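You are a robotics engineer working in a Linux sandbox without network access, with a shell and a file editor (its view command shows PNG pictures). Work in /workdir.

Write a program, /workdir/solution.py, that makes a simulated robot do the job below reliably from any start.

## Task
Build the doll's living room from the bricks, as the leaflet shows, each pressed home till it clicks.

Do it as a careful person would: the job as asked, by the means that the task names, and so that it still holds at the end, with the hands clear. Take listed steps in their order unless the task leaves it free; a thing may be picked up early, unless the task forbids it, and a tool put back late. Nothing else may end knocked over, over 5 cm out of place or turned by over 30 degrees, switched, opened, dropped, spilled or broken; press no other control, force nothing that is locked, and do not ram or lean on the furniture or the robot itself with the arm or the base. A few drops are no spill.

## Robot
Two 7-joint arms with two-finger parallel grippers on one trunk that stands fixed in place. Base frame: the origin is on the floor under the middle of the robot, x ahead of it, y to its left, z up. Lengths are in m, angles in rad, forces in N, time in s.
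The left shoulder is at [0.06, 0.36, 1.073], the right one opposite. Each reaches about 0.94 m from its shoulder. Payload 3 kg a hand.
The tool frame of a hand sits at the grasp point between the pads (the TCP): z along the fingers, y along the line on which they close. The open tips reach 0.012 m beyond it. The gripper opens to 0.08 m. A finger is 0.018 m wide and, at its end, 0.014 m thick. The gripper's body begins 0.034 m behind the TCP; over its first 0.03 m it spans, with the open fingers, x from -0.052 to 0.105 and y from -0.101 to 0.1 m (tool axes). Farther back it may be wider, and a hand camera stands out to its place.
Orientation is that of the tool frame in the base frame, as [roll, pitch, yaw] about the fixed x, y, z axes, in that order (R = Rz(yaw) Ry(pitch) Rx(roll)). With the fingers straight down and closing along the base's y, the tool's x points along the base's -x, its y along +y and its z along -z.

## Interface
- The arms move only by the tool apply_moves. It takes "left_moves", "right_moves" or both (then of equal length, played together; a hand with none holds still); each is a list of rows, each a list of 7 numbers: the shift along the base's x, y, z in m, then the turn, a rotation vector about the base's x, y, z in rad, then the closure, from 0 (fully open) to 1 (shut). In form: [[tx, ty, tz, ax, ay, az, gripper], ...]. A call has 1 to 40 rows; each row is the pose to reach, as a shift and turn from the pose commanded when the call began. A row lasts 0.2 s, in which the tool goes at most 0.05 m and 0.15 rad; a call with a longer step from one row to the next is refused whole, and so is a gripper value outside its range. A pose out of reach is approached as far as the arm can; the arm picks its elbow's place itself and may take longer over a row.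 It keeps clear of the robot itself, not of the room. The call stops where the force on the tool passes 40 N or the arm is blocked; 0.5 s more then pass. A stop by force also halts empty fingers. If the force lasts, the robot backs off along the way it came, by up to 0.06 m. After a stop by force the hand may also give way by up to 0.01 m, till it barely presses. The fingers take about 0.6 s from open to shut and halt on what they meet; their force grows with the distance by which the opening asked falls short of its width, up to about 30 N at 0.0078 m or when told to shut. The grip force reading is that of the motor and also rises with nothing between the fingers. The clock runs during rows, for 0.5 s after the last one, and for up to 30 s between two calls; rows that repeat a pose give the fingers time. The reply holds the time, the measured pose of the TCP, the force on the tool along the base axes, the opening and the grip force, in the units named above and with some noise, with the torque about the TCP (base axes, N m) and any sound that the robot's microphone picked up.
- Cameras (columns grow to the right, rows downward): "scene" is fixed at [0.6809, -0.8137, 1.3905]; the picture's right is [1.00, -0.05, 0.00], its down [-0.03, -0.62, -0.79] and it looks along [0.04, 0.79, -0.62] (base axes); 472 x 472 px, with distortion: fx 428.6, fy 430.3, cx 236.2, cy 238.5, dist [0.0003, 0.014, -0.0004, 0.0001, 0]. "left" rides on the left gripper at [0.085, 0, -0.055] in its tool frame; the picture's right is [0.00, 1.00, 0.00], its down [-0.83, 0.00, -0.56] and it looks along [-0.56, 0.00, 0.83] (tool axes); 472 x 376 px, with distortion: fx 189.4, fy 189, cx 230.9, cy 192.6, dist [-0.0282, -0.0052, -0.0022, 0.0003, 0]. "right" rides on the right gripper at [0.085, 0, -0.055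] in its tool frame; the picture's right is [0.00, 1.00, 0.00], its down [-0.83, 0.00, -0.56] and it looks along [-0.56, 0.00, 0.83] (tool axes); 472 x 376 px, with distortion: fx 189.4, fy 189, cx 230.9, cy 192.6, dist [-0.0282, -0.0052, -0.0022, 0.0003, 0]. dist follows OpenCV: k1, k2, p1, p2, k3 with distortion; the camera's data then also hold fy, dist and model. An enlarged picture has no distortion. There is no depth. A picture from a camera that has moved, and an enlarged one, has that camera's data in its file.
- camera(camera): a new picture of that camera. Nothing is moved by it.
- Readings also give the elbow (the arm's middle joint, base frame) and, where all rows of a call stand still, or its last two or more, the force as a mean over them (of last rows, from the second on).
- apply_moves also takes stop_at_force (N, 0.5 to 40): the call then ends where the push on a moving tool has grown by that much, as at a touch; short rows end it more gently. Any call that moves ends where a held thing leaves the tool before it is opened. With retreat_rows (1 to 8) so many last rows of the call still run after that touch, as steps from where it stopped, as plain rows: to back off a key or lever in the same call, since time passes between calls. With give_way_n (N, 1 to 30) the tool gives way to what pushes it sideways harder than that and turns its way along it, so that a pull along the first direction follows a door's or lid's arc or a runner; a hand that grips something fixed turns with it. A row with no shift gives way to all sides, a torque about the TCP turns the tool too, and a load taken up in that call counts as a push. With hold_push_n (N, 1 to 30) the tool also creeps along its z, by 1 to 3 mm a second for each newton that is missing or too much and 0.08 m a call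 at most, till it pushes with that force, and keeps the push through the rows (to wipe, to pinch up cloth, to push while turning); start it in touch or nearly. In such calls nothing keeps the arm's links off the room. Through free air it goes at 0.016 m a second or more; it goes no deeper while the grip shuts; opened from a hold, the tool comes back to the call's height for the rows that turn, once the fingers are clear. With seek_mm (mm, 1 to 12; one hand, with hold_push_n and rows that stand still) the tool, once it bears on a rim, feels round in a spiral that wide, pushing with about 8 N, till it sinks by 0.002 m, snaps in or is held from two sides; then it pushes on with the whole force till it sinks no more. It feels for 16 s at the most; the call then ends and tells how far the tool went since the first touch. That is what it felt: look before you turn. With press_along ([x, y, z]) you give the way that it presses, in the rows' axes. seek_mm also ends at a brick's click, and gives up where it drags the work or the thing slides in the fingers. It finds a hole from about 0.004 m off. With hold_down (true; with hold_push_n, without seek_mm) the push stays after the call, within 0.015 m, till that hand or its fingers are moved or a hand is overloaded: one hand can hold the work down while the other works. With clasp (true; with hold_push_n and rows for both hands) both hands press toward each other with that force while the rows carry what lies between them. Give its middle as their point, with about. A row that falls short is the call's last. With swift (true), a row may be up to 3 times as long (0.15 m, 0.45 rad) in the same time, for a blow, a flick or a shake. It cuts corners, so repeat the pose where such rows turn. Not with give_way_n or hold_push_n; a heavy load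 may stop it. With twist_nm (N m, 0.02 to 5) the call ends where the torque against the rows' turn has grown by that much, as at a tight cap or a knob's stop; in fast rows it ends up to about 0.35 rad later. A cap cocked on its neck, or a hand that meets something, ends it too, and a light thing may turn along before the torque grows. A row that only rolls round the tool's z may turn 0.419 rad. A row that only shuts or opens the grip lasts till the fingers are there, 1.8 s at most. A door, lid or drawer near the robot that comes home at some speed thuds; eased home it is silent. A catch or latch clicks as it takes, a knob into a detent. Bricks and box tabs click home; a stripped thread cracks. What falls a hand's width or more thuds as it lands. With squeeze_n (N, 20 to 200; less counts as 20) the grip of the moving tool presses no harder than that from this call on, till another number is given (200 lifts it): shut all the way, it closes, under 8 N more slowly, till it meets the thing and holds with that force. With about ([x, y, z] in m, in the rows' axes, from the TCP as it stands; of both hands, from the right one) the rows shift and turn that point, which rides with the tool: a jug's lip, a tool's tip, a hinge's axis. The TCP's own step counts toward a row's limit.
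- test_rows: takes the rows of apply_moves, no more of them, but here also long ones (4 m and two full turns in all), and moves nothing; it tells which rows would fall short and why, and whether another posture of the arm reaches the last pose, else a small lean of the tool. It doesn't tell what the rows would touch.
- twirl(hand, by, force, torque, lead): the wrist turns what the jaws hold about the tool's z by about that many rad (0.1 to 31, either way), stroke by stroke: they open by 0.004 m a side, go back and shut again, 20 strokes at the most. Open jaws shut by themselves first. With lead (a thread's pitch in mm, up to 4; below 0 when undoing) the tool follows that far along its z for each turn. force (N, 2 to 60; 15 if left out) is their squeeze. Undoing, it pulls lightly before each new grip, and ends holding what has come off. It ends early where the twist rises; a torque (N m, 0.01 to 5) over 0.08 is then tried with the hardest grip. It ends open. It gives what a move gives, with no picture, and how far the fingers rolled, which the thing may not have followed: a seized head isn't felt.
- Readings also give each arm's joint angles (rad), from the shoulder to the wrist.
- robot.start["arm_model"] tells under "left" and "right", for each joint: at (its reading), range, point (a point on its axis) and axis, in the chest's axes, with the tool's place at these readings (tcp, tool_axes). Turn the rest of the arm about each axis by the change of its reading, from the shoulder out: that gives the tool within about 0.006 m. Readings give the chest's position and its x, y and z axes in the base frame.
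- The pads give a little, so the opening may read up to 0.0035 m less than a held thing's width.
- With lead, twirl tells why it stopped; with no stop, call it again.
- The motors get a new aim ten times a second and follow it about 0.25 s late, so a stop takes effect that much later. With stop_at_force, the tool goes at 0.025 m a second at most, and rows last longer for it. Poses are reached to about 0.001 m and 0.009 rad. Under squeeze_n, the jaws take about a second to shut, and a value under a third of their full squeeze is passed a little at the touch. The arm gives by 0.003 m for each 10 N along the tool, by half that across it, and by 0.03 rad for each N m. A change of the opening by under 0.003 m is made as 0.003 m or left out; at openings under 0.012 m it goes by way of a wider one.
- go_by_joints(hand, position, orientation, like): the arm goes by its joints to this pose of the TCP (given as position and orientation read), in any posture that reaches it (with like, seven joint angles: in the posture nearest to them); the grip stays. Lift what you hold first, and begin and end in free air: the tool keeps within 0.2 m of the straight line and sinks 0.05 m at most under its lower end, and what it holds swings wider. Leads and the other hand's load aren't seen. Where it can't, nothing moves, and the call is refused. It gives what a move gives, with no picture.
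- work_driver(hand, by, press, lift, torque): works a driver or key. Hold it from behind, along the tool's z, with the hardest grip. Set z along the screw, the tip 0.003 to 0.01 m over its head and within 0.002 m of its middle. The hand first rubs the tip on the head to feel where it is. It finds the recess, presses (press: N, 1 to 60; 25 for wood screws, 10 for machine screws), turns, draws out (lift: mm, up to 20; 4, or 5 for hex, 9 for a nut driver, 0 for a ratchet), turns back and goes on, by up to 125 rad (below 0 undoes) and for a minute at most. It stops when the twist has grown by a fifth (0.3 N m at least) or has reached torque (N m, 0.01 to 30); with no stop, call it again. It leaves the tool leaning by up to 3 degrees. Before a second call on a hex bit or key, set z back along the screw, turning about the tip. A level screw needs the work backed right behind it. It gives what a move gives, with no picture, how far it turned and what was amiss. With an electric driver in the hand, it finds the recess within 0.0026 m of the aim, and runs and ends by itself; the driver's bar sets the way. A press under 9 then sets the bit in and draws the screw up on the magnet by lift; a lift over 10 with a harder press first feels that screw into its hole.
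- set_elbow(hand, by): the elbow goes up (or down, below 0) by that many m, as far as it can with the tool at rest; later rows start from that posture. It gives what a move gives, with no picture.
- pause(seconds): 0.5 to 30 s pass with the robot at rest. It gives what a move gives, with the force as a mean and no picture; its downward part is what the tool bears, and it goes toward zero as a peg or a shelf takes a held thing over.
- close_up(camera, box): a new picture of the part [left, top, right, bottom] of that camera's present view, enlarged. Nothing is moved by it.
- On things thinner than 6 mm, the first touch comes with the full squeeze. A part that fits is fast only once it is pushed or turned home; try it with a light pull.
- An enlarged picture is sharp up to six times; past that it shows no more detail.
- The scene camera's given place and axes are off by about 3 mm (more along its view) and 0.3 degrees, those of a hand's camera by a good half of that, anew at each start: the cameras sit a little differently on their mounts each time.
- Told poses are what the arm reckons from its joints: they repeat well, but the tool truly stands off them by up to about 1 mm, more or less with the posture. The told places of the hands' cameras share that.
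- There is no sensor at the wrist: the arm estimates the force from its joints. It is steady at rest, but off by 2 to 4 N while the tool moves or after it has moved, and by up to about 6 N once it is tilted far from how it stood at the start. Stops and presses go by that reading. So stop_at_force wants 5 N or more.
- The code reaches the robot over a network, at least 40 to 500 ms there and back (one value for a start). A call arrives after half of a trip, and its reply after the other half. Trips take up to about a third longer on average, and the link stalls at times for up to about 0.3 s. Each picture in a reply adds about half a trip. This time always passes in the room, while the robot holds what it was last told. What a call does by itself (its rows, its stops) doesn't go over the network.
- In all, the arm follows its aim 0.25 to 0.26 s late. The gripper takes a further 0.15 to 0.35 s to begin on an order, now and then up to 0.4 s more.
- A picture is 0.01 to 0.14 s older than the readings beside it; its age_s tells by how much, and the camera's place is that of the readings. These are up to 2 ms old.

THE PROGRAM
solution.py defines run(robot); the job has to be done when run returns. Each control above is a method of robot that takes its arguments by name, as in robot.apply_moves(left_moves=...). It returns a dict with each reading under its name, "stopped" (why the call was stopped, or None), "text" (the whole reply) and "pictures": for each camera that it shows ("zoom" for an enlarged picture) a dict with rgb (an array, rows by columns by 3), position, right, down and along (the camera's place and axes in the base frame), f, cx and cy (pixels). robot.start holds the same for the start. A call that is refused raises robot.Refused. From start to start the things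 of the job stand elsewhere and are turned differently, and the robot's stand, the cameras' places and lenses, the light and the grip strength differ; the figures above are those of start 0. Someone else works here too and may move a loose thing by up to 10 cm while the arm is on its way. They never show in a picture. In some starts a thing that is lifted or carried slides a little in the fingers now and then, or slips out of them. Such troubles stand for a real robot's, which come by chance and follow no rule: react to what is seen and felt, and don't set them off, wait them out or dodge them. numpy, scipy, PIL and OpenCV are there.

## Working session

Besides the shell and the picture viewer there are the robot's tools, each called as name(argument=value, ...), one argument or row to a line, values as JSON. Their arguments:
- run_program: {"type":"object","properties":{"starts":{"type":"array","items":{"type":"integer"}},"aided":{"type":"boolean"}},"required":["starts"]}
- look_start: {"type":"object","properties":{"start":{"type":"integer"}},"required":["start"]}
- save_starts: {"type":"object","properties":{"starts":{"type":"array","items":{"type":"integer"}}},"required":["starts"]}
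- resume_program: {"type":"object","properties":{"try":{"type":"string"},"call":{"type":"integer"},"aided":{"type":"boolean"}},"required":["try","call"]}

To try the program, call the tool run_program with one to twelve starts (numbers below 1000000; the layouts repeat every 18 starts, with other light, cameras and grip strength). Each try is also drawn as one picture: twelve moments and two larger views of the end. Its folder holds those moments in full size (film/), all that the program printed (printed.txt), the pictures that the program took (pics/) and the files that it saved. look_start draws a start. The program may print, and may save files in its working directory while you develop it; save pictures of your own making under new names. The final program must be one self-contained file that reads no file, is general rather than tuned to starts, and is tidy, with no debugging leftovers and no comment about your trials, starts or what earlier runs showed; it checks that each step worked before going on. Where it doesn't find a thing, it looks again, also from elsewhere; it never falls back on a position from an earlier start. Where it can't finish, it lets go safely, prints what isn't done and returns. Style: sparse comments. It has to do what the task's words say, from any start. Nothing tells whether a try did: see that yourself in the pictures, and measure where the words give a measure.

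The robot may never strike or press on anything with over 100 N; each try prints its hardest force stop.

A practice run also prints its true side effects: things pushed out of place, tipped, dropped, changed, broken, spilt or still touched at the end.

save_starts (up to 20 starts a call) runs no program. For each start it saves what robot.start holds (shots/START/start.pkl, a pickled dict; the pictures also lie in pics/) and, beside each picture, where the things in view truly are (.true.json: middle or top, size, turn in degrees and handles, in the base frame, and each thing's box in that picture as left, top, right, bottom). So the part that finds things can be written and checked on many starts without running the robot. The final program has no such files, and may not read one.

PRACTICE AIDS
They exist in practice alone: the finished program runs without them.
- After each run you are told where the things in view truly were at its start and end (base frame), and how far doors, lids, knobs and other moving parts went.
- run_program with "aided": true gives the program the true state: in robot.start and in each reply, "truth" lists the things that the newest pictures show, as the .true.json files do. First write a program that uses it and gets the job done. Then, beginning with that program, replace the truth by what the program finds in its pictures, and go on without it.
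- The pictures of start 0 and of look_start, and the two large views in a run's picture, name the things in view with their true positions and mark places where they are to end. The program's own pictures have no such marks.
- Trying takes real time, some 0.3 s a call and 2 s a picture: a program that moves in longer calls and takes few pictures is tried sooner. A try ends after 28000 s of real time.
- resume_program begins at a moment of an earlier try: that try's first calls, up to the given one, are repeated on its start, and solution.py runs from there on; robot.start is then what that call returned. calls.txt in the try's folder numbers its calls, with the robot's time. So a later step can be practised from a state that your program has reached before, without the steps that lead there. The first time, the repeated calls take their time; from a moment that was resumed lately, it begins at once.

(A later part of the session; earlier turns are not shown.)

View /workdir/v/a.png

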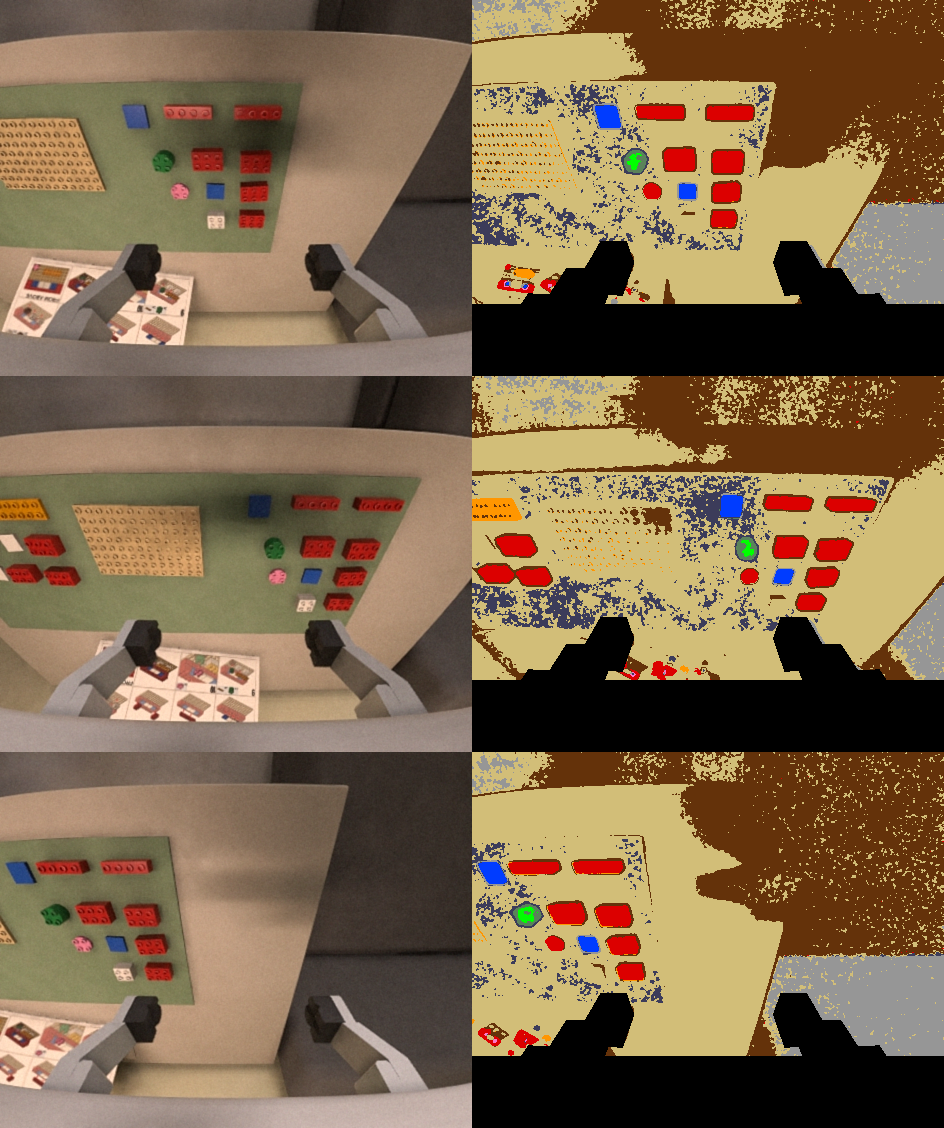

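```bash
cd /workdir && ls && wc -l src/* && cat build.sh && cat src/10_geometry.py
```

```text
bench.py
brief.py
build.sh
cases.py
dbg.py
debug_tail.py
ed.py
exp_base.py
exp_under.py
fix.pkl
hs.py
hunt.py
ids.py
lab.py
lay.py
lg.sh
lib.py
mis.py
mont.py
pics
rehunt.py
rp.py
runs
seat.py
shots
showlog.py
solution.py
src
src_010
src_011
src_013
src_016
start0
t1.py
t10.py
t11.py
t12.py
t13.py
t14.py
t15.py
t16.py
t17.py
t2.py
t3.py
t4.py
t5.py
t6.py
t7.py
t8.py
t9.py
u.py
v
  174 src/10_geometry.py
  266 src/20_vision.py
  256 src/30_colour.py
  165 src/35_stray.py
  203 src/40_hand.py
  192 src/50_scene.py
  675 src/60_job.py
 1931 total
#!/bin/bash
cd /workdir; cat src/10* > lib.py; for f in src/20* src/30*; do printf '\n\n' >> lib.py; cat $f >> lib.py; done; cat src/35* src/[4-9]* >> lib.py
if [ "$1" = final ]; then cp lib.py solution.py; else cat lib.py debug_tail.py > solution.py; fi
python3 -c "import solution"
"""Builds the doll's living room from loose bricks on the studded base plate."""
import contextlib
import functools
import itertools
from collections import namedtuple

import cv2
import numpy as np
from scipy import ndimage
from scipy.optimize import least_squares
from scipy.spatial.distance import cdist
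from scipy.spatial.transform import Rotation

PITCH = 0.016
BRICK, FLAT = 0.0192, 0.0064
STUD_H, STUD_R, HOLE_R = 0.0042, 0.0046, 0.00283
WALL, PLAY, BEVEL = 0.003, 0.0002, 0.0004

Kind = namedtuple("Kind", "name colour nx ny height studs round")
BASE = Kind("base plate", "beige", 8, 12, FLAT, True, False)
SEAT = Kind("red 2x3 brick", "red", 3, 2, BRICK, True, False)
BACK = Kind("red 1x4 brick", "red", 1, 4, BRICK, True, False)
BLUE_TILE = Kind("blue tile", "blue", 2, 2, FLAT, False, False)
WHITE_TILE = Kind("white tile", "white", 2, 2, FLAT, False, False)
LEG = Kind("white 2x2 brick", "white", 2, 2, BRICK, True, False)
POT = Kind("brown 2x2 brick", "brown", 2, 2, BRICK, True, False)
TOP = Kind("orange 2x6 plate", "orange", 2, 6, FLAT, True, False)
STEM = Kind("green round brick", "green", 2, 2, BRICK, True, True)
FLOWER = Kind("pink round plate", "pink", 2, 2, FLAT, True, True)
LOOSE_KINDS = (SEAT, BACK, BLUE_TILE, WHITE_TILE, LEG, POT, TOP, STEM, FLOWER)

# The leaflet: step, piece, its first row (from the front), its first column (from the left), bricks under it.
LEAFLET = (
    (2, SEAT, 5, 4, 0), (2, SEAT, 5, 6, 0),
    (3, SEAT, 5, 8, 0), (3, SEAT, 5, 2, 0),
    (4, SEAT, 5, 0, 0), (4, SEAT, 5, 10, 0),
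    (5, WHITE_TILE, 5, 4, 1), (5, WHITE_TILE, 5, 6, 1), (5, BLUE_TILE, 5, 8, 1), (5, BLUE_TILE, 5, 2, 1),
    (6, BACK, 7, 6, 1), (6, BACK, 7, 2, 1),
    (7, SEAT, 5, 0, 1), (7, SEAT, 5, 10, 1),
    (8, POT, 0, 10, 0), (8, LEG, 1, 6, 0), (8, LEG, 1, 2, 0),
    (9, TOP, 1, 2, 1), (9, STEM, 0, 10, 1),
    (10, FLOWER, 0, 10, 2),
)


def pose(position=(0, 0, 0), turn=(0, 0, 0)):
    T = np.eye(4)
    T[:3, :3] = Rotation.from_rotvec(turn).as_matrix()
    T[:3, 3] = position
    return T


def level(position, yaw=0.0):
    return pose(position, (0, 0, yaw))


def inverse(T):
    return np.linalg.inv(T)


def carry(T, points):
    return np.asarray(points, float) @ T[:3, :3].T + T[:3, 3]


def shifted(T, by):
    return pose(by) @ T


def turn_of(T):
    return Rotation.from_matrix(T[:3, :3]).as_rotvec()


def yaw_of(T):
    return np.arctan2(T[1, 0] - T[0, 1], T[0, 0] + T[1, 1])


def tilt_of(T):
    return np.arccos(np.clip(T[2, 2], -1, 1))


def apart(A, B):
    return np.linalg.norm(A[:2, 3] - B[:2, 3])


def wrap(angle, period=2 * np.pi):
    return (angle + period / 2) % period - period / 2


def alike(a, b):
    """Whether two kinds can be mistaken for each other from afar."""
    return (a.colour, a.nx, a.ny) == (b.colour, b.nx, b.ny)


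def alone(kind):
    return [(kind, np.eye(4))]


def half_size(kind):
    return np.array([kind.nx, kind.ny]) * PITCH / 2 - PLAY


def full_height(kind):
    return kind.height + STUD_H * kind.studs


def stud_centres(kind):
    if not kind.studs:
        return np.zeros((0, 2))
    grid = itertools.product(np.arange(kind.nx) - (kind.nx - 1) / 2, np.arange(kind.ny) - (kind.ny - 1) / 2)
    return PITCH * np.array(list(grid))


def underside_rings(kind):
    """Centre and radius of the rim, pins or tubes that show from below."""
    if kind.round:
        return [(np.zeros(2), half_size(kind)[0] - WALL)]
    centres = stud_centres(kind._replace(nx=max(kind.nx - 1, 1), ny=kind.ny - 1, studs=True))
    return list(itertools.product(centres, (0.0031,) if kind.nx == 1 else (0.0047, 0.0065)))


def circle(n):
    a = (np.arange(n) + 0.5) * 2 * np.pi / n
    return np.stack([np.cos(a), np.sin(a)], 1)


def at_height(xy, z):
    return np.column_stack([xy, np.broadcast_to(z, len(xy))])


def outline(kind):
    if kind.round:
        return circle(24) * half_size(kind)
    return half_size(kind) * [[1, 1], [-1, 1], [-1, -1], [1, -1]]


def hull_points(kind):
    rims = (stud_centres(kind)[:, None] + STUD_R * circle(8)).reshape(-1, 2)
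    return np.vstack([at_height(outline(kind), 0), at_height(outline(kind), kind.height),
                      at_height(rims, full_height(kind))])


# A solid is an upright box, or a cylinder of radius half[0], standing on the origin of its frame.
Solid = namedtuple("Solid", "frame half height round")


def solids_of(kind, T, studs=True):
    found = [Solid(T, half_size(kind), kind.height, kind.round)]
    for x, y in stud_centres(kind) if studs else ():
        frame = T.copy()
        frame[:3, 3] = carry(T, (x, y, kind.height))
        found.append(Solid(frame, np.array([STUD_R, STUD_R]), STUD_H, True))
    return found


def hidden(points, eye, solids, shrink=0.0002):
    """Which points lie inside or behind one of the solids."""
    out = np.zeros(len(points), bool)
    for solid in solids:
        R, origin = solid.frame[:3, :3], solid.frame[:3, 3]
        e = (eye - origin) @ R
        d = (points - eye) @ R
        d[np.abs(d) < 1e-9] = 1e-9
        high = np.append(solid.half - shrink, solid.height - shrink)
        low = np.append(-high[:2], -shrink)
        t0, t1 = (low - e) / d, (high - e) / d
        enter, leave = np.minimum(t0, t1).max(1), np.maximum(t0, t1).min(1)
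        if solid.round:
            a, b = (d[:, :2] ** 2).sum(1), d[:, :2] @ e[:2]
            root = np.sqrt(np.maximum(b * b - a * (e[:2] @ e[:2] - high[0] ** 2), 0))
            enter, leave = np.maximum(enter, (-b - root) / a), np.minimum(leave, (-b + root) / a)
        out |= (enter < leave) & (enter < 1) & (leave > 0)
    return out
```

```bash
cd /workdir && cat src/20_vision.py src/30_colour.py
```

```text
class View:
    """A picture with its camera; fix is the measured error of the camera's mount, lift that of the arm's height."""

    def __init__(self, picture, fix=np.eye(4), lift=0.0):
        self.rgb = np.ascontiguousarray(picture["rgb"], np.uint8)
        self.size = np.array(self.rgb.shape[1::-1])
        axes = np.array([picture["right"], picture["down"], picture["along"]], float).T
        self.told = pose(np.add(picture["position"], (0, 0, lift)), Rotation.from_matrix(axes).as_rotvec())
        self.frame = self.told @ fix
        self.focal = np.array([picture["f"], picture.get("fy") or picture["f"]], float)
        self.centre = np.array([picture["cx"], picture["cy"]], float)
        self.dist = np.zeros(5) if picture.get("dist") is None else np.array(picture["dist"], float)
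        self.smooth = cv2.GaussianBlur(self.rgb.astype(np.float32), (0, 0), 0.7)
        light = cv2.GaussianBlur(self.smooth, (0, 0), 8) + 30
        self.gx = cv2.Scharr(self.smooth, cv2.CV_32F, 1, 0) / (32 * light)
        self.gy = cv2.Scharr(self.smooth, cv2.CV_32F, 0, 1) / (32 * light)
        self.grain = float(np.median(np.linalg.norm(self.gx, axis=2))) + 0.002

    @property
    def eye(self):
        return self.frame[:3, 3]

    def ridges(self):
        """For eight directions, how near each pixel is to an edge that faces that way."""
        maps = []
        for a in np.arange(8) * np.pi / 8:
            across = np.linalg.norm(self.gx * np.cos(a) + self.gy * np.sin(a), axis=2)
            along = np.linalg.norm(self.gy * np.cos(a) - self.gx * np.sin(a), axis=2)
            edge = np.maximum(across - 0.7 * along - self.grain, 0).astype(np.float32)
            edge = edge / (edge + 4 * self.grain)
            edge = cv2.GaussianBlur(edge, (0, 0), 1.0) - 0.5 * cv2.GaussianBlur(edge, (0, 0), 5)
            edge[[0, -1]] = edge[:, [0, -1]] = 0
            maps.append(edge)
        return np.array(maps)

    def project(self, points):
        c = (np.asarray(points, float) - self.eye) @ self.frame[:3, :3]
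        depth = np.maximum(c[..., 2], 1e-3)
        x, y = c[..., 0] / depth, c[..., 1] / depth
        if self.dist.any():
            k1, k2, p1, p2, k3 = self.dist
            r = np.minimum(x * x + y * y, 3.2)
            s = 1 + r * (k1 + r * (k2 + r * k3))
            x, y = x * s + 2 * p1 * x * y + p2 * (r + 2 * x * x), y * s + p1 * (r + 2 * y * y) + 2 * p2 * x * y
        return np.stack([x, y], -1) * self.focal + self.centre

    def inside(self, uv, margin=3):
        return ((uv >= margin) & (uv < self.size - 1 - margin)).all(-1)

    def pixel_size(self, point):
        return (np.asarray(point) - self.eye) @ self.frame[:3, 2] / self.focal[0]


def sample(image, uv):
    uv = np.asarray(uv, np.float32)
    return cv2.remap(image, uv[..., 0], uv[..., 1], cv2.INTER_LINEAR, borderMode=cv2.BORDER_REPLICATE)


def edge_rows(kind, eye, step):
    """Rows of point, tangent, weight and trust along the edges of a piece that show from eye, in its own frame."""
    rows = []

    def line(a, b, weight):
        n = max(int(np.linalg.norm(b - a) / step), 2)
        s = (np.arange(n) + 0.5)[:, None] / n
        rows.append(np.column_stack([a + s * (b - a), np.tile((b - a) / np.linalg.norm(b - a), (n, 1)),
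                                     np.full(n, weight)]))

    def rounded(a, b, one, other, weight):
        """An edge between faces with these normals shows where the line of sight grazes its rounding."""
        out = one + other
        if min(one @ (eye - a), other @ (eye - a)) < 0:
            across = np.cross(b - a, eye - a)
            out = across * (across @ out)
        inset = BEVEL * kind.studs * (out / np.linalg.norm(out) - one - other)
        line(a + inset, b + inset, weight)

    def ring(centre, radius, z, near, far):
        u = circle(max(int(2 * np.pi * radius / step), 10))
        facing = u @ (eye[:2] - centre) > radius
        rows.append(np.column_stack([at_height(centre + radius * u, z), -u[:, 1], u[:, 0], 0 * u[:, 0],
                                     np.where(facing, near, far)]))

    def flanks(centre, radius, z0, z1, weight):
        d = eye[:2] - centre
        if np.linalg.norm(d) > 3 * radius:
            for side in (-1, 1):
                a = np.arctan2(d[1], d[0]) + side * np.arccos(radius / np.linalg.norm(d))
                p = centre + radius * np.array([np.cos(a), np.sin(a)])
                line(np.append(p, z0), np.append(p, z1), weight)

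    h, below = kind.height, eye[2] < 0
    if kind.round:
        radius = half_size(kind)[0]
        ring(np.zeros(2), radius, h, 0.6, 1)
        ring(np.zeros(2), radius, -BEVEL * below, 1, below)
        flanks(np.zeros(2), radius, 0, h, 1)
    else:
        corners, up = at_height(outline(kind), 0), np.array([0, 0, 1])
        sides = np.roll(corners, -1, 0) - corners
        normals = np.cross(sides, up) / np.linalg.norm(sides, axis=1, keepdims=True)
        facing = (normals * (eye - corners)).sum(1) > 0
        for i, (a, b) in enumerate(zip(corners, corners + sides)):
            rounded(a + h * up, b + h * up, normals[i], up, 0.6 if facing[i] else 1)
            if below:
                for inset in (0, WALL):
                    line(*(p - inset * np.sign(p) - BEVEL * up for p in (a, b)), 1)
            elif facing[i]:
                rounded(a, b, normals[i], -up, 1)
            if facing[i] != facing[i - 1]:
                rounded(a, a + h * up, normals[i], normals[i - 1], 1)
    for centre, radius in underside_rings(kind) if below else ():
        ring(centre, radius, -BEVEL, 0.7, 0.7)
    for centre in stud_centres(kind):
        ring(centre, HOLE_R, h + STUD_H, 1, 1)
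        ring(centre, STUD_R, h + STUD_H, 0, 0.5)
    # The points of one edge share its bias, so a long edge is trusted no more than a short one.
    rows = np.vstack([np.column_stack([edge, edge[:, 6] * min(1, 7 / len(edge))]) for edge in rows])
    return rows[rows[:, 6] > 0]


class Edges:
    """The visible edges of a rigid group of pieces, given as (kind, frame within the group), at pose T."""

    def __init__(self, view, parts, T, cover=()):
        self.view = view
        step = max(5 * view.pixel_size(T[:3, 3]), 0.001)
        points, tangents, weights, owners, solids = [], [], [], [], list(cover)
        for i, (kind, frame) in enumerate(parts):
            rows = edge_rows(kind, carry(inverse(T @ frame), view.eye), step)
            points.append(carry(frame, rows[:, :3]))
            tangents.append(rows[:, 3:6] @ frame[:3, :3].T)
            weights.append(rows[:, 6:])
            owners.append(np.full(len(rows), i))
            solids += solids_of(kind, T @ frame)
        points = np.vstack(points)
        world = carry(T, points)
        keep = view.inside(view.project(world), 6)
        keep[keep] = ~hidden(world[keep], view.eye, solids)
        self.points, self.tangents = points[keep], np.vstack(tangents)[keep]
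        (self.weights, self.trust), self.owners = np.vstack(weights)[keep].T, np.concatenate(owners)[keep]

    def in_picture(self, T):
        uv = self.view.project(carry(T, self.points))
        along = self.view.project(carry(T, self.points + 1e-4 * self.tangents)) - uv
        along /= np.linalg.norm(along, axis=1, keepdims=True) + 1e-12
        return uv, along[:, ::-1] * [1, -1]

    def offsets(self, T, reach):
        """For each point, how far along its normal the picture's edge lies, and how plain that edge is."""
        uv, normal = self.in_picture(T)
        s = np.arange(-np.ceil(2 * reach) - 2, np.ceil(2 * reach) + 3) / 2
        across, lengthwise = 0, 0
        for slide in (-1.5, 0, 1.5):
            at = (uv + slide * normal[:, ::-1] * [1, -1])[:, None] + s[None, :, None] * normal[:, None]
            gx, gy = sample(self.view.gx, at), sample(self.view.gy, at)
            across = across + (gx * normal[:, 0, None, None] + gy * normal[:, 1, None, None]) / 3
            lengthwise = lengthwise + (gy * normal[:, 0, None, None] - gx * normal[:, 1, None, None]) / 3
        g, other = np.linalg.norm(across, axis=2), np.linalg.norm(lengthwise, axis=2)
        mid = g[:, 1:-1]
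        peak = (mid >= g[:, :-2]) & (mid > g[:, 2:]) & (mid > 1.5 * other[:, 1:-1])
        best = np.argmax(peak * mid * np.exp(-0.5 * (s[1:-1] / (0.6 * reach)) ** 2), 1) + 1
        i = np.arange(len(uv))
        before, top, after = g[i, best - 1], g[i, best], g[i, best + 1]
        offset = s[best] + 0.25 * np.clip((after - before) / np.maximum(2 * top - before - after, 1e-9), -1, 1)
        plain = np.clip((top / self.view.grain - 1.2) / 2.5, 0, 1) * peak[i, best - 1] * self.view.inside(uv)
        return uv, normal, offset, plain

    def agreement(self, T):
        _, _, offset, plain = self.offsets(T, 2)
        return self.weights * plain * (np.abs(offset) < 1.3)

    def score(self, T):
        if len(self.points) < 12:
            return 0.0
        return self.agreement(T).sum() / self.weights.sum()

    def search(self, T, turns, shifts, apart):
        """The likeliest few of the poses T @ turn, each also shifted by shifts, that lie this far apart."""
        view = self.view
        pick = np.linspace(0, len(self.points) - 1, min(len(self.points), 700)).astype(int)
        totals = []
        for turn in turns:
            _, normal = self.in_picture(T @ turn)
            way = np.round(np.arctan2(normal[pick, 1], normal[pick, 0]) * 8 / np.pi).astype(int) % 8
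            uv = view.project(carry(T @ turn, self.points[pick])[None] + (shifts @ T[:3, :3].T)[:, None])
            uv = np.clip(np.round(uv).astype(int), 0, view.size - 1)
            totals.append(view.ridges[way[None], uv[..., 1], uv[..., 0]] @ self.weights[pick])
        totals, found = np.array(totals), []
        while len(found) < 3 and np.isfinite(totals).any():
            turn, shift = np.unravel_index(totals.argmax(), totals.shape)
            found.append(T @ pose(shifts[shift]) @ turns[turn])
            totals[:, np.linalg.norm(shifts - shifts[shift], axis=1) < apart] = -np.inf
        return found

    def refine(self, T, prior, sigma):
        """Least squares on the edges; sigma holds how far (x, y, z, roll, pitch, yaw) may stray from prior."""
        stiffness = 1 / np.asarray(sigma, float) ** 2
        for reach in (3, 2.5, 2, 1.5, 1.5) if len(self.points) >= 12 else ():
            uv, normal, offset, plain = self.offsets(T, reach)
            J = np.column_stack([
                ((self.view.project(carry(T @ pose(d[:3], d[3:]), self.points)) - uv) * normal).sum(1) / 1e-5
                for d in 1e-5 * np.eye(6)])
            away = inverse(prior) @ T
            away = np.append(away[:3, 3], turn_of(away))
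            d = np.zeros(6)
            for _ in range(4):
                w = self.trust * plain / (1 + ((offset - J @ d) / (0.6 * reach)) ** 2) ** 2 * 0.5
                d = np.linalg.solve(J.T @ (w[:, None] * J) + np.diag(stiffness), J.T @ (w * offset) - stiffness * away)
            T = T @ pose(d[:3], d[3:])
        return T


def spread(limit, step):
    n = int(np.ceil(limit / step))
    return np.arange(-n, n + 1) * limit / max(n, 1)


def grid(limits, step):
    return np.array(list(itertools.product(*(spread(limit, step) for limit in limits))))


def fit(view, parts, guess, sigma, shift=(0, 0, 0), yaw=0.0, roll=0.0, cover=(), prior=None):
    """Pose of the parts near guess and the share of their edges found; shift, yaw and roll bound the search."""
    edges = Edges(view, parts, guess, cover)
    if len(edges.points) < 12:
        return guess, 0.0
    step = 2 * view.pixel_size(guess[:3, 3])
    swing = step / np.sqrt((edges.points ** 2).sum(1).mean())
    turns = [pose(turn=(r, 0, y)) for r in spread(roll, swing) for y in spread(yaw, swing)]
    found = []
    first, *others = edges.search(guess, turns, grid(shift, step), 2.2 * step)
    for T in [first, guess] + others if any(shift) else [first]:
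        for _ in range(2):
            edges = Edges(view, parts, T, cover)
            T = edges.refine(T, guess if prior is None else prior, sigma)
        found.append((T, edges.score(T)))
        if found[-1][1] > 0.87:
            break
    return max(found, key=lambda f: f[1] - 8 * np.linalg.norm((f[0] - guess)[:3, 3]))


def blankness(view, kind, T):
    """Share of a piece's top that shows no edges, as on a tile."""
    uv = view.project(carry(T, at_height(grid(0.7 * half_size(kind), 0.001), kind.height)))[None]
    return (np.linalg.norm(np.concatenate([sample(view.gx, uv), sample(view.gy, uv)], -1), axis=-1) < 0.05).mean()


def solve_mount(cameras, sightings, top):
    """Error of a hand camera's mount, from the plate as seen (in the camera's frame) from several told poses.

    top is the height of the plate's underside as the fingers felt it.
    """
    first = cameras[0] @ sightings[0]

    def misfit(q):
        fix, plate = pose(q[:3], q[3:6]), first @ pose(q[6:9], q[9:])
        errors = [inverse(plate) @ camera @ fix @ seen for camera, seen in zip(cameras, sightings)]
        return np.concatenate([q[:3] / 0.003, q[3:6] / 0.004, [(plate[2, 3] - top) / 5e-5], plate[2, :2] / 0.002]
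                              + [np.append(e[:3, 3] / 2e-4, turn_of(e) / 0.001) for e in errors])

    found = least_squares(misfit, np.zeros(12), x_scale=0.001)
    return pose(found.x[:3], found.x[3:6]), float(np.abs(found.fun[9:]).max())


COLOURS = ("unseen", "other", "mat", "grey", "white", "beige", "red", "blue", "brown", "orange", "green", "pink")
CODE = {name: i for i, name in enumerate(COLOURS)}
KIN = {"red": ("pink", "brown"), "pink": ("red",), "brown": ("orange", "red"), "orange": ("brown",)}
SHADES = {**KIN, "brown": ("other",), "white": ("grey",), "grey": ("white", "beige", "mat")}
MAT_RGB = np.array([0.83, 1.0, 0.82], np.float32)
CELL = 0.001

Piece = namedtuple("Piece", "kind T")


def mat_colour(view):
    pixels = view.smooth[::2, ::2].reshape(-1, 3) + 1
    red, blue = pixels[:, 0] / pixels[:, 1], pixels[:, 2] / pixels[:, 1]
    green = (red > 0.62) & (red < 0.945) & (blue > 0.55) & (blue < 0.91) & (pixels[:, 1] > 25)
    return np.median(pixels[green], 0) if green.mean() > 0.02 else None


def colour_map(view, balance):
    """The colour of each pixel by name; balance is how this camera shows the mat."""
    hue, sat, val = cv2.split(cv2.cvtColor((view.smooth + 1) / balance * MAT_RGB, cv2.COLOR_RGB2HSV))
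    hue = (hue + 70) % 360 - 70
    mat = (hue > 80) & (hue < 150) & (sat > 0.115)
    val /= np.median(val[mat]) if mat.mean() > 0.02 else np.median(val)
    warm = (hue > 11.5) & (hue < 58)
    rules = (
        ("green", (hue > 117) & (hue < 165) & (sat > 0.41)),
        ("mat", mat),
        ("blue", (hue > 195) & (hue < 255) & (sat > 0.25)),
        ("pink", (hue < -13) & (sat > 0.17)),
        ("red", (hue <= 11.5) & (sat > 0.22)),
        ("brown", warm & (hue < 31.5) & (sat > 0.24) & (val < 1.15)),
        ("orange", warm & (sat > 0.56)),
        ("beige", warm & (sat > 0.2)),
        ("grey", (sat < 0.2) & (val > 0.35)),
    )
    return np.select([hit for _, hit in rules], [CODE[name] for name, _ in rules], CODE["other"]).astype(np.uint8), val


def evidence(colours, colour):
    """How much each cell speaks for a piece of this colour; glare, shade and kindred hues count about half."""
    worth = np.full(len(COLOURS), -0.5, np.float32)
    worth[[CODE["mat"], CODE["grey"]]] = 0
    worth[[CODE[name] for name in ("unseen", "other", "white", "beige", *KIN.get(colour, ()))]] = 0.55
    worth[CODE[colour]] = 1
    return worth[colours]


def likeness(colours, colour):
    worth = np.zeros(len(COLOURS), np.float32)
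    worth[[CODE[name] for name in SHADES.get(colour, ())]] = 0.6
    worth[CODE[colour]] = 1
    return worth[colours]


def paint(canvas, corners, value):
    cv2.fillConvexPoly(canvas, cv2.convexHull(np.round(corners * 16).astype(np.int32)), value, shift=4)


def solid_corners(solid):
    return carry(solid.frame, np.array(list(itertools.product((-1, 1), (-1, 1), (0, 1)))) * [*solid.half, solid.height])


def back_to_front(parts, T, eye):
    return sorted(parts, key=lambda p: (round(p[1][2, 3], 3), -np.linalg.norm((T @ p[1])[:2, 3] - eye[:2])))


def seen_colours(view, balance, cover):
    colours, light = colour_map(view, balance)
    for solid in cover:
        paint(colours, view.project(solid_corners(solid)), CODE["unseen"])
    return colours, light


def colour_misfit(view, colours, parts, T):
    """Share of the model's outline that the picture's colours contradict; it tells a fit that is a stud off."""
    expected = np.zeros_like(colours)
    for kind, frame in back_to_front(parts, T, view.eye):
        paint(expected, view.project(carry(T @ frame, hull_points(kind))), CODE[kind.colour])
    rim = np.ones((5, 5), np.uint8)
    within, around = cv2.erode(expected, rim) > 0, cv2.dilate(expected, rim) > 0
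    tinted = cv2.dilate(np.isin(expected, (CODE["green"], CODE["white"])).astype(np.uint8), rim) > 0
    wrong = (within & ~tinted & (colours == CODE["mat"])) | (~around & (colours == CODE["beige"]))
    wrong = cv2.morphologyEx(wrong.astype(np.uint8), cv2.MORPH_OPEN, rim) > 0
    near = ndimage.distance_transform_edt(~around) < 1.2 * PITCH / view.pixel_size(T[:3, 3])
    return (wrong & near).sum() / max((within & (colours != CODE["unseen"])).sum(), 1)


class Plan:
    """A picture's colours laid onto the plane of the mat, in cells of a millimetre."""

    def __init__(self, view, colours, light, floor, mat=None):
        self.eye, self.floor = view.eye, floor
        ahead = view.frame[:3, :3] @ [*((view.size * [0.5, 0.4] - view.centre) / view.focal), 1]
        middle = self.eye + ahead * (floor - self.eye[2]) / ahead[2]
        span = min(0.4, 0.9 * view.size[0] * view.pixel_size(middle))
        self.origin = middle[:2] - span
        cells = np.moveaxis(np.indices((int(2 * span / CELL),) * 2), 0, -1)
        xy = self.origin + CELL * cells
        uv = view.project(np.concatenate([xy, np.full_like(xy[..., :1], floor)], -1)).astype(np.float32)
        self.colours = cv2.remap(colours, uv[..., 0], uv[..., 1], cv2.INTER_NEAREST)
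        self.colours[~view.inside(uv, 1)] = CODE["unseen"]
        self.light = sample(light, uv)
        self.blind = cv2.dilate((self.colours == CODE["unseen"]).astype(np.uint8), np.ones((3, 3)), borderValue=1) > 0
        self.mark_white(self.mat_outline() if mat is None else mat)

    def cells(self, xy):
        return ((np.asarray(xy) - self.origin) / CELL)[..., ::-1]

    def cast(self, points):
        return self.cells((self.eye + (points - self.eye) * (self.floor - self.eye[2]) / (points[:, 2:] - self.eye[2]))[:, :2])

    def mat_outline(self):
        mask = cv2.morphologyEx((self.colours == CODE["mat"]).astype(np.uint8), cv2.MORPH_OPEN, np.ones((7, 7)))
        contours = cv2.findContours(mask, cv2.RETR_EXTERNAL, cv2.CHAIN_APPROX_SIMPLE)[0]
        if not contours:
            return np.zeros((0, 2))
        return self.origin + CELL * cv2.convexHull(max(contours, key=cv2.contourArea))[:, 0, ::-1]

    def mark_white(self, mat):
        """Grey is a white piece on the mat; off it, only where it is brighter than the table around."""
        on_mat = np.zeros_like(self.colours)
        if len(mat):
            paint(on_mat, self.cells(mat), 1)
        self.on_mat = cv2.erode(on_mat, np.ones((9, 9))) > 0
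        light = np.clip(self.light * 100, 0, 255).astype(np.uint8)
        bright = light > 1.2 * cv2.medianBlur(light, 81)
        self.colours[(self.colours == CODE["grey"]) & (self.on_mat | bright)] = CODE["white"]

    def sees(self, xy, margin):
        col, row = np.round(self.cells(xy)).astype(int)
        m = int(margin / CELL)
        return min(row, col) >= m and max(row, col) < len(self.blind) - m and \
            not self.blind[row - m:row + m + 1, col - m:col + m + 1].any()

    def silhouette(self, kind, T, margin=0):
        mask = np.zeros_like(self.colours)
        paint(mask, self.cast(carry(T, hull_points(kind))), 1)
        return cv2.dilate(mask, np.ones((2 * margin + 1,) * 2)) > 0

    def erase(self, parts, T):
        """Takes out what is built, and what lies around the mat."""
        self.colours[~self.on_mat & np.isin(self.colours, (CODE["beige"], CODE["other"]))] = CODE["grey"]
        for kind, frame in parts:
            self.colours[self.silhouette(kind, T @ frame, 3) & np.isin(self.colours, (CODE[kind.colour], CODE["other"]))] = CODE["grey"]

    def surprise(self, colour, known):
        """How much better each cell suits this colour than what should show there, from -1 to 1."""
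        expected = np.where(self.on_mat, CODE["mat"], CODE["grey"]).astype(np.uint8)
        for kind, T in back_to_front(known, np.eye(4), self.eye):
            paint(expected, self.cast(carry(T, hull_points(kind))), CODE[kind.colour])
        usual = np.zeros(expected.shape, np.float32)
        for code in np.unique(expected):
            around = cv2.dilate((expected == code).astype(np.uint8), np.ones((5, 5)))
            usual = np.maximum(usual, around * likeness(self.colours, COLOURS[code]))
        return likeness(self.colours, colour) - usual

    def strangest(self, colour, known, around):
        """The place on or by the mat, the nearer to around the better, that shows this colour unaccounted for."""
        amount = cv2.blur(self.surprise(colour, known), (15, 15))
        likely = (amount > 0.4) & (ndimage.distance_transform_edt(~self.on_mat) * CELL < 0.04)
        places = at_height(self.origin + CELL * np.argwhere(likely), self.floor)
        if not len(places):
            return None
        place = places[np.argmax(amount[likely] - 3 * np.linalg.norm(places - around, axis=1))]
        return place + (self.eye - place) * BRICK / (self.eye[2] - self.floor)

    def blobs(self, family, least):
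        mask = np.isin(self.colours, [CODE[colour] for colour in family]).astype(np.uint8)
        mask = cv2.morphologyEx(cv2.morphologyEx(mask, cv2.MORPH_CLOSE, np.ones((3, 3))), cv2.MORPH_OPEN, np.ones((5, 5)))
        marks, _ = ndimage.label(mask)
        for i, box in enumerate(ndimage.find_objects(marks), 1):
            if (marks[box] == i).sum() * CELL ** 2 > least:
                blob = np.zeros(mask.shape, bool)
                blob[box] = ndimage.binary_fill_holes(marks[box] == i)
                yield blob

    def template(self, parts, T, radius):
        """The parts at T as they would show, in a square that has T's place in its middle."""
        canvas = np.zeros((2 * radius + 1,) * 2, np.uint8)
        casts = [(kind, self.cast(carry(T @ frame, hull_points(kind)))) for kind, frame in back_to_front(parts, T, self.eye)]
        middle = np.round(np.mean([c.mean(0) for _, c in casts[:1]], 0))
        for kind, corners in casts:
            paint(canvas, corners - middle + radius, CODE[kind.colour])
        return canvas, middle

    def match(self, blob, kind):
        """Best level pose of one piece within a blob, the evidence for it, and its own size in cells."""
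        rows, cols = np.nonzero(blob)
        radius = int(np.linalg.norm(half_size(kind)) / CELL) + 30
        corner = np.array([cols.min(), rows.min()])
        patch = np.pad(evidence(self.colours, kind.colour) * (blob | self.blind), radius)
        patch = patch[rows.min():rows.max() + 2 * radius + 1, cols.min():cols.max() + 2 * radius + 1]
        height = full_height(kind) / 2
        ground = np.append(self.origin + CELL * np.array([rows.mean(), cols.mean()]), self.floor)
        place = ground + (self.eye - ground) * [1, 1, 0] * height / (self.eye[2] - self.floor)
        period = 180 if kind.nx != kind.ny else 1 if kind.round else 90
        best = (-np.inf,)
        for yaw in np.radians(np.arange(0, period, 5)):
            canvas, middle = self.template(alone(kind), level(place, yaw), radius)
            _, shared, _, at = cv2.minMaxLoc(cv2.matchTemplate(patch, (canvas > 0).astype(np.float32), cv2.TM_CCORR))
            size = (canvas > 0).sum()
            if 2 * shared - size > best[0]:
                shift = CELL * (corner + at - middle)[::-1] * (1 - height / (self.eye[2] - self.floor))
                best = (2 * shared - size, level(place + [*shift, 0], yaw), shared, size)
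        return best[1:]

    def pieces(self):
        blobs = self.blobs(set(COLOURS) - {"unseen", "mat", "grey"}, 3.5e-4)
        return [piece for blob in blobs if blob.sum() * CELL ** 2 < 0.02 for piece in self.explain(blob)]

    def explain(self, blob):
        """The pieces that show whole in one blob; those that touch are taken out of it one by one."""
        for _ in range(8):
            kinds = [kind for kind in LOOSE_KINDS if (self.colours[blob] == CODE[kind.colour]).sum() > 25 * kind.nx * kind.ny]
            tries = [(kind, *self.match(blob, kind)) for kind in kinds]
            tries = [(2 * shared - size, Piece(kind, T)) for kind, T, shared, size in tries if shared > 0.6 * size]
            if not tries:
                return
            _, piece = max(tries, key=lambda t: t[0])
            taken = self.silhouette(*piece)
            if not (taken & self.blind).any():
                yield piece
            blob = cv2.morphologyEx((blob & ~taken).astype(np.uint8), cv2.MORPH_OPEN, np.ones((7, 7))) > 0

    def bare_plate(self):
        """Pose of the empty plate, its height taken from how large it shows."""
        for blob in sorted(self.blobs(["beige"], 0.012), key=np.sum, reverse=True):
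            (col, row), (a, b), angle = cv2.minAreaRect(np.argwhere(blob)[:, ::-1].astype(np.float32))
            if (blob & self.blind).any() or blob.sum() < 0.85 * a * b or abs(max(a, b) / min(a, b) - 1.5) > 0.15:
                continue
            scale = np.sqrt(4 * np.prod(half_size(BASE) + 0.001) / (a * b)) / CELL
            top = self.eye + scale * (np.append(self.origin + CELL * np.array([row, col]), self.floor) - self.eye)
            return level(top - [0, 0, FLAT], wrap(-np.radians(angle + 90 * (a < b)), np.pi))
        return None

    def model(self, parts):
        """Pose of the plate with what is built on it, and the share of it that the colours bear out."""
        coarse = self.colours[::2, ::2]
        beige = ndimage.uniform_filter((coarse == CODE["beige"]).astype(np.float32), 40)
        spot = np.array(np.unravel_index(beige.argmax(), beige.shape))
        place = np.append(self.origin + 2 * CELL * spot, self.floor)
        patch = np.pad(coarse, 120)[spot[0]:spot[0] + 241, spot[1]:spot[1] + 241]
        best = (-np.inf, None)
        for yaw in np.radians(np.arange(-90, 90 if len(parts) == 1 else 270, 2.5)):
            canvas, middle = self.template(parts, level(place, yaw), 150)
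            canvas = canvas[::2, ::2]
            total = sum(cv2.matchTemplate((patch == code) - (patch == CODE["mat"]).astype(np.float32),
                                          (canvas == code).astype(np.float32), cv2.TM_CCORR)
                        for code in np.unique(canvas[canvas > 0]))
            _, shared, _, at = cv2.minMaxLoc(total / (canvas > 0).sum())
            if shared > best[0]:
                shift = CELL * (2 * (spot + np.array(at)[::-1] - 45) - middle[::-1])
                best = (shared, level(place + [*shift, 0], yaw))
        return best[1], best[0]
```

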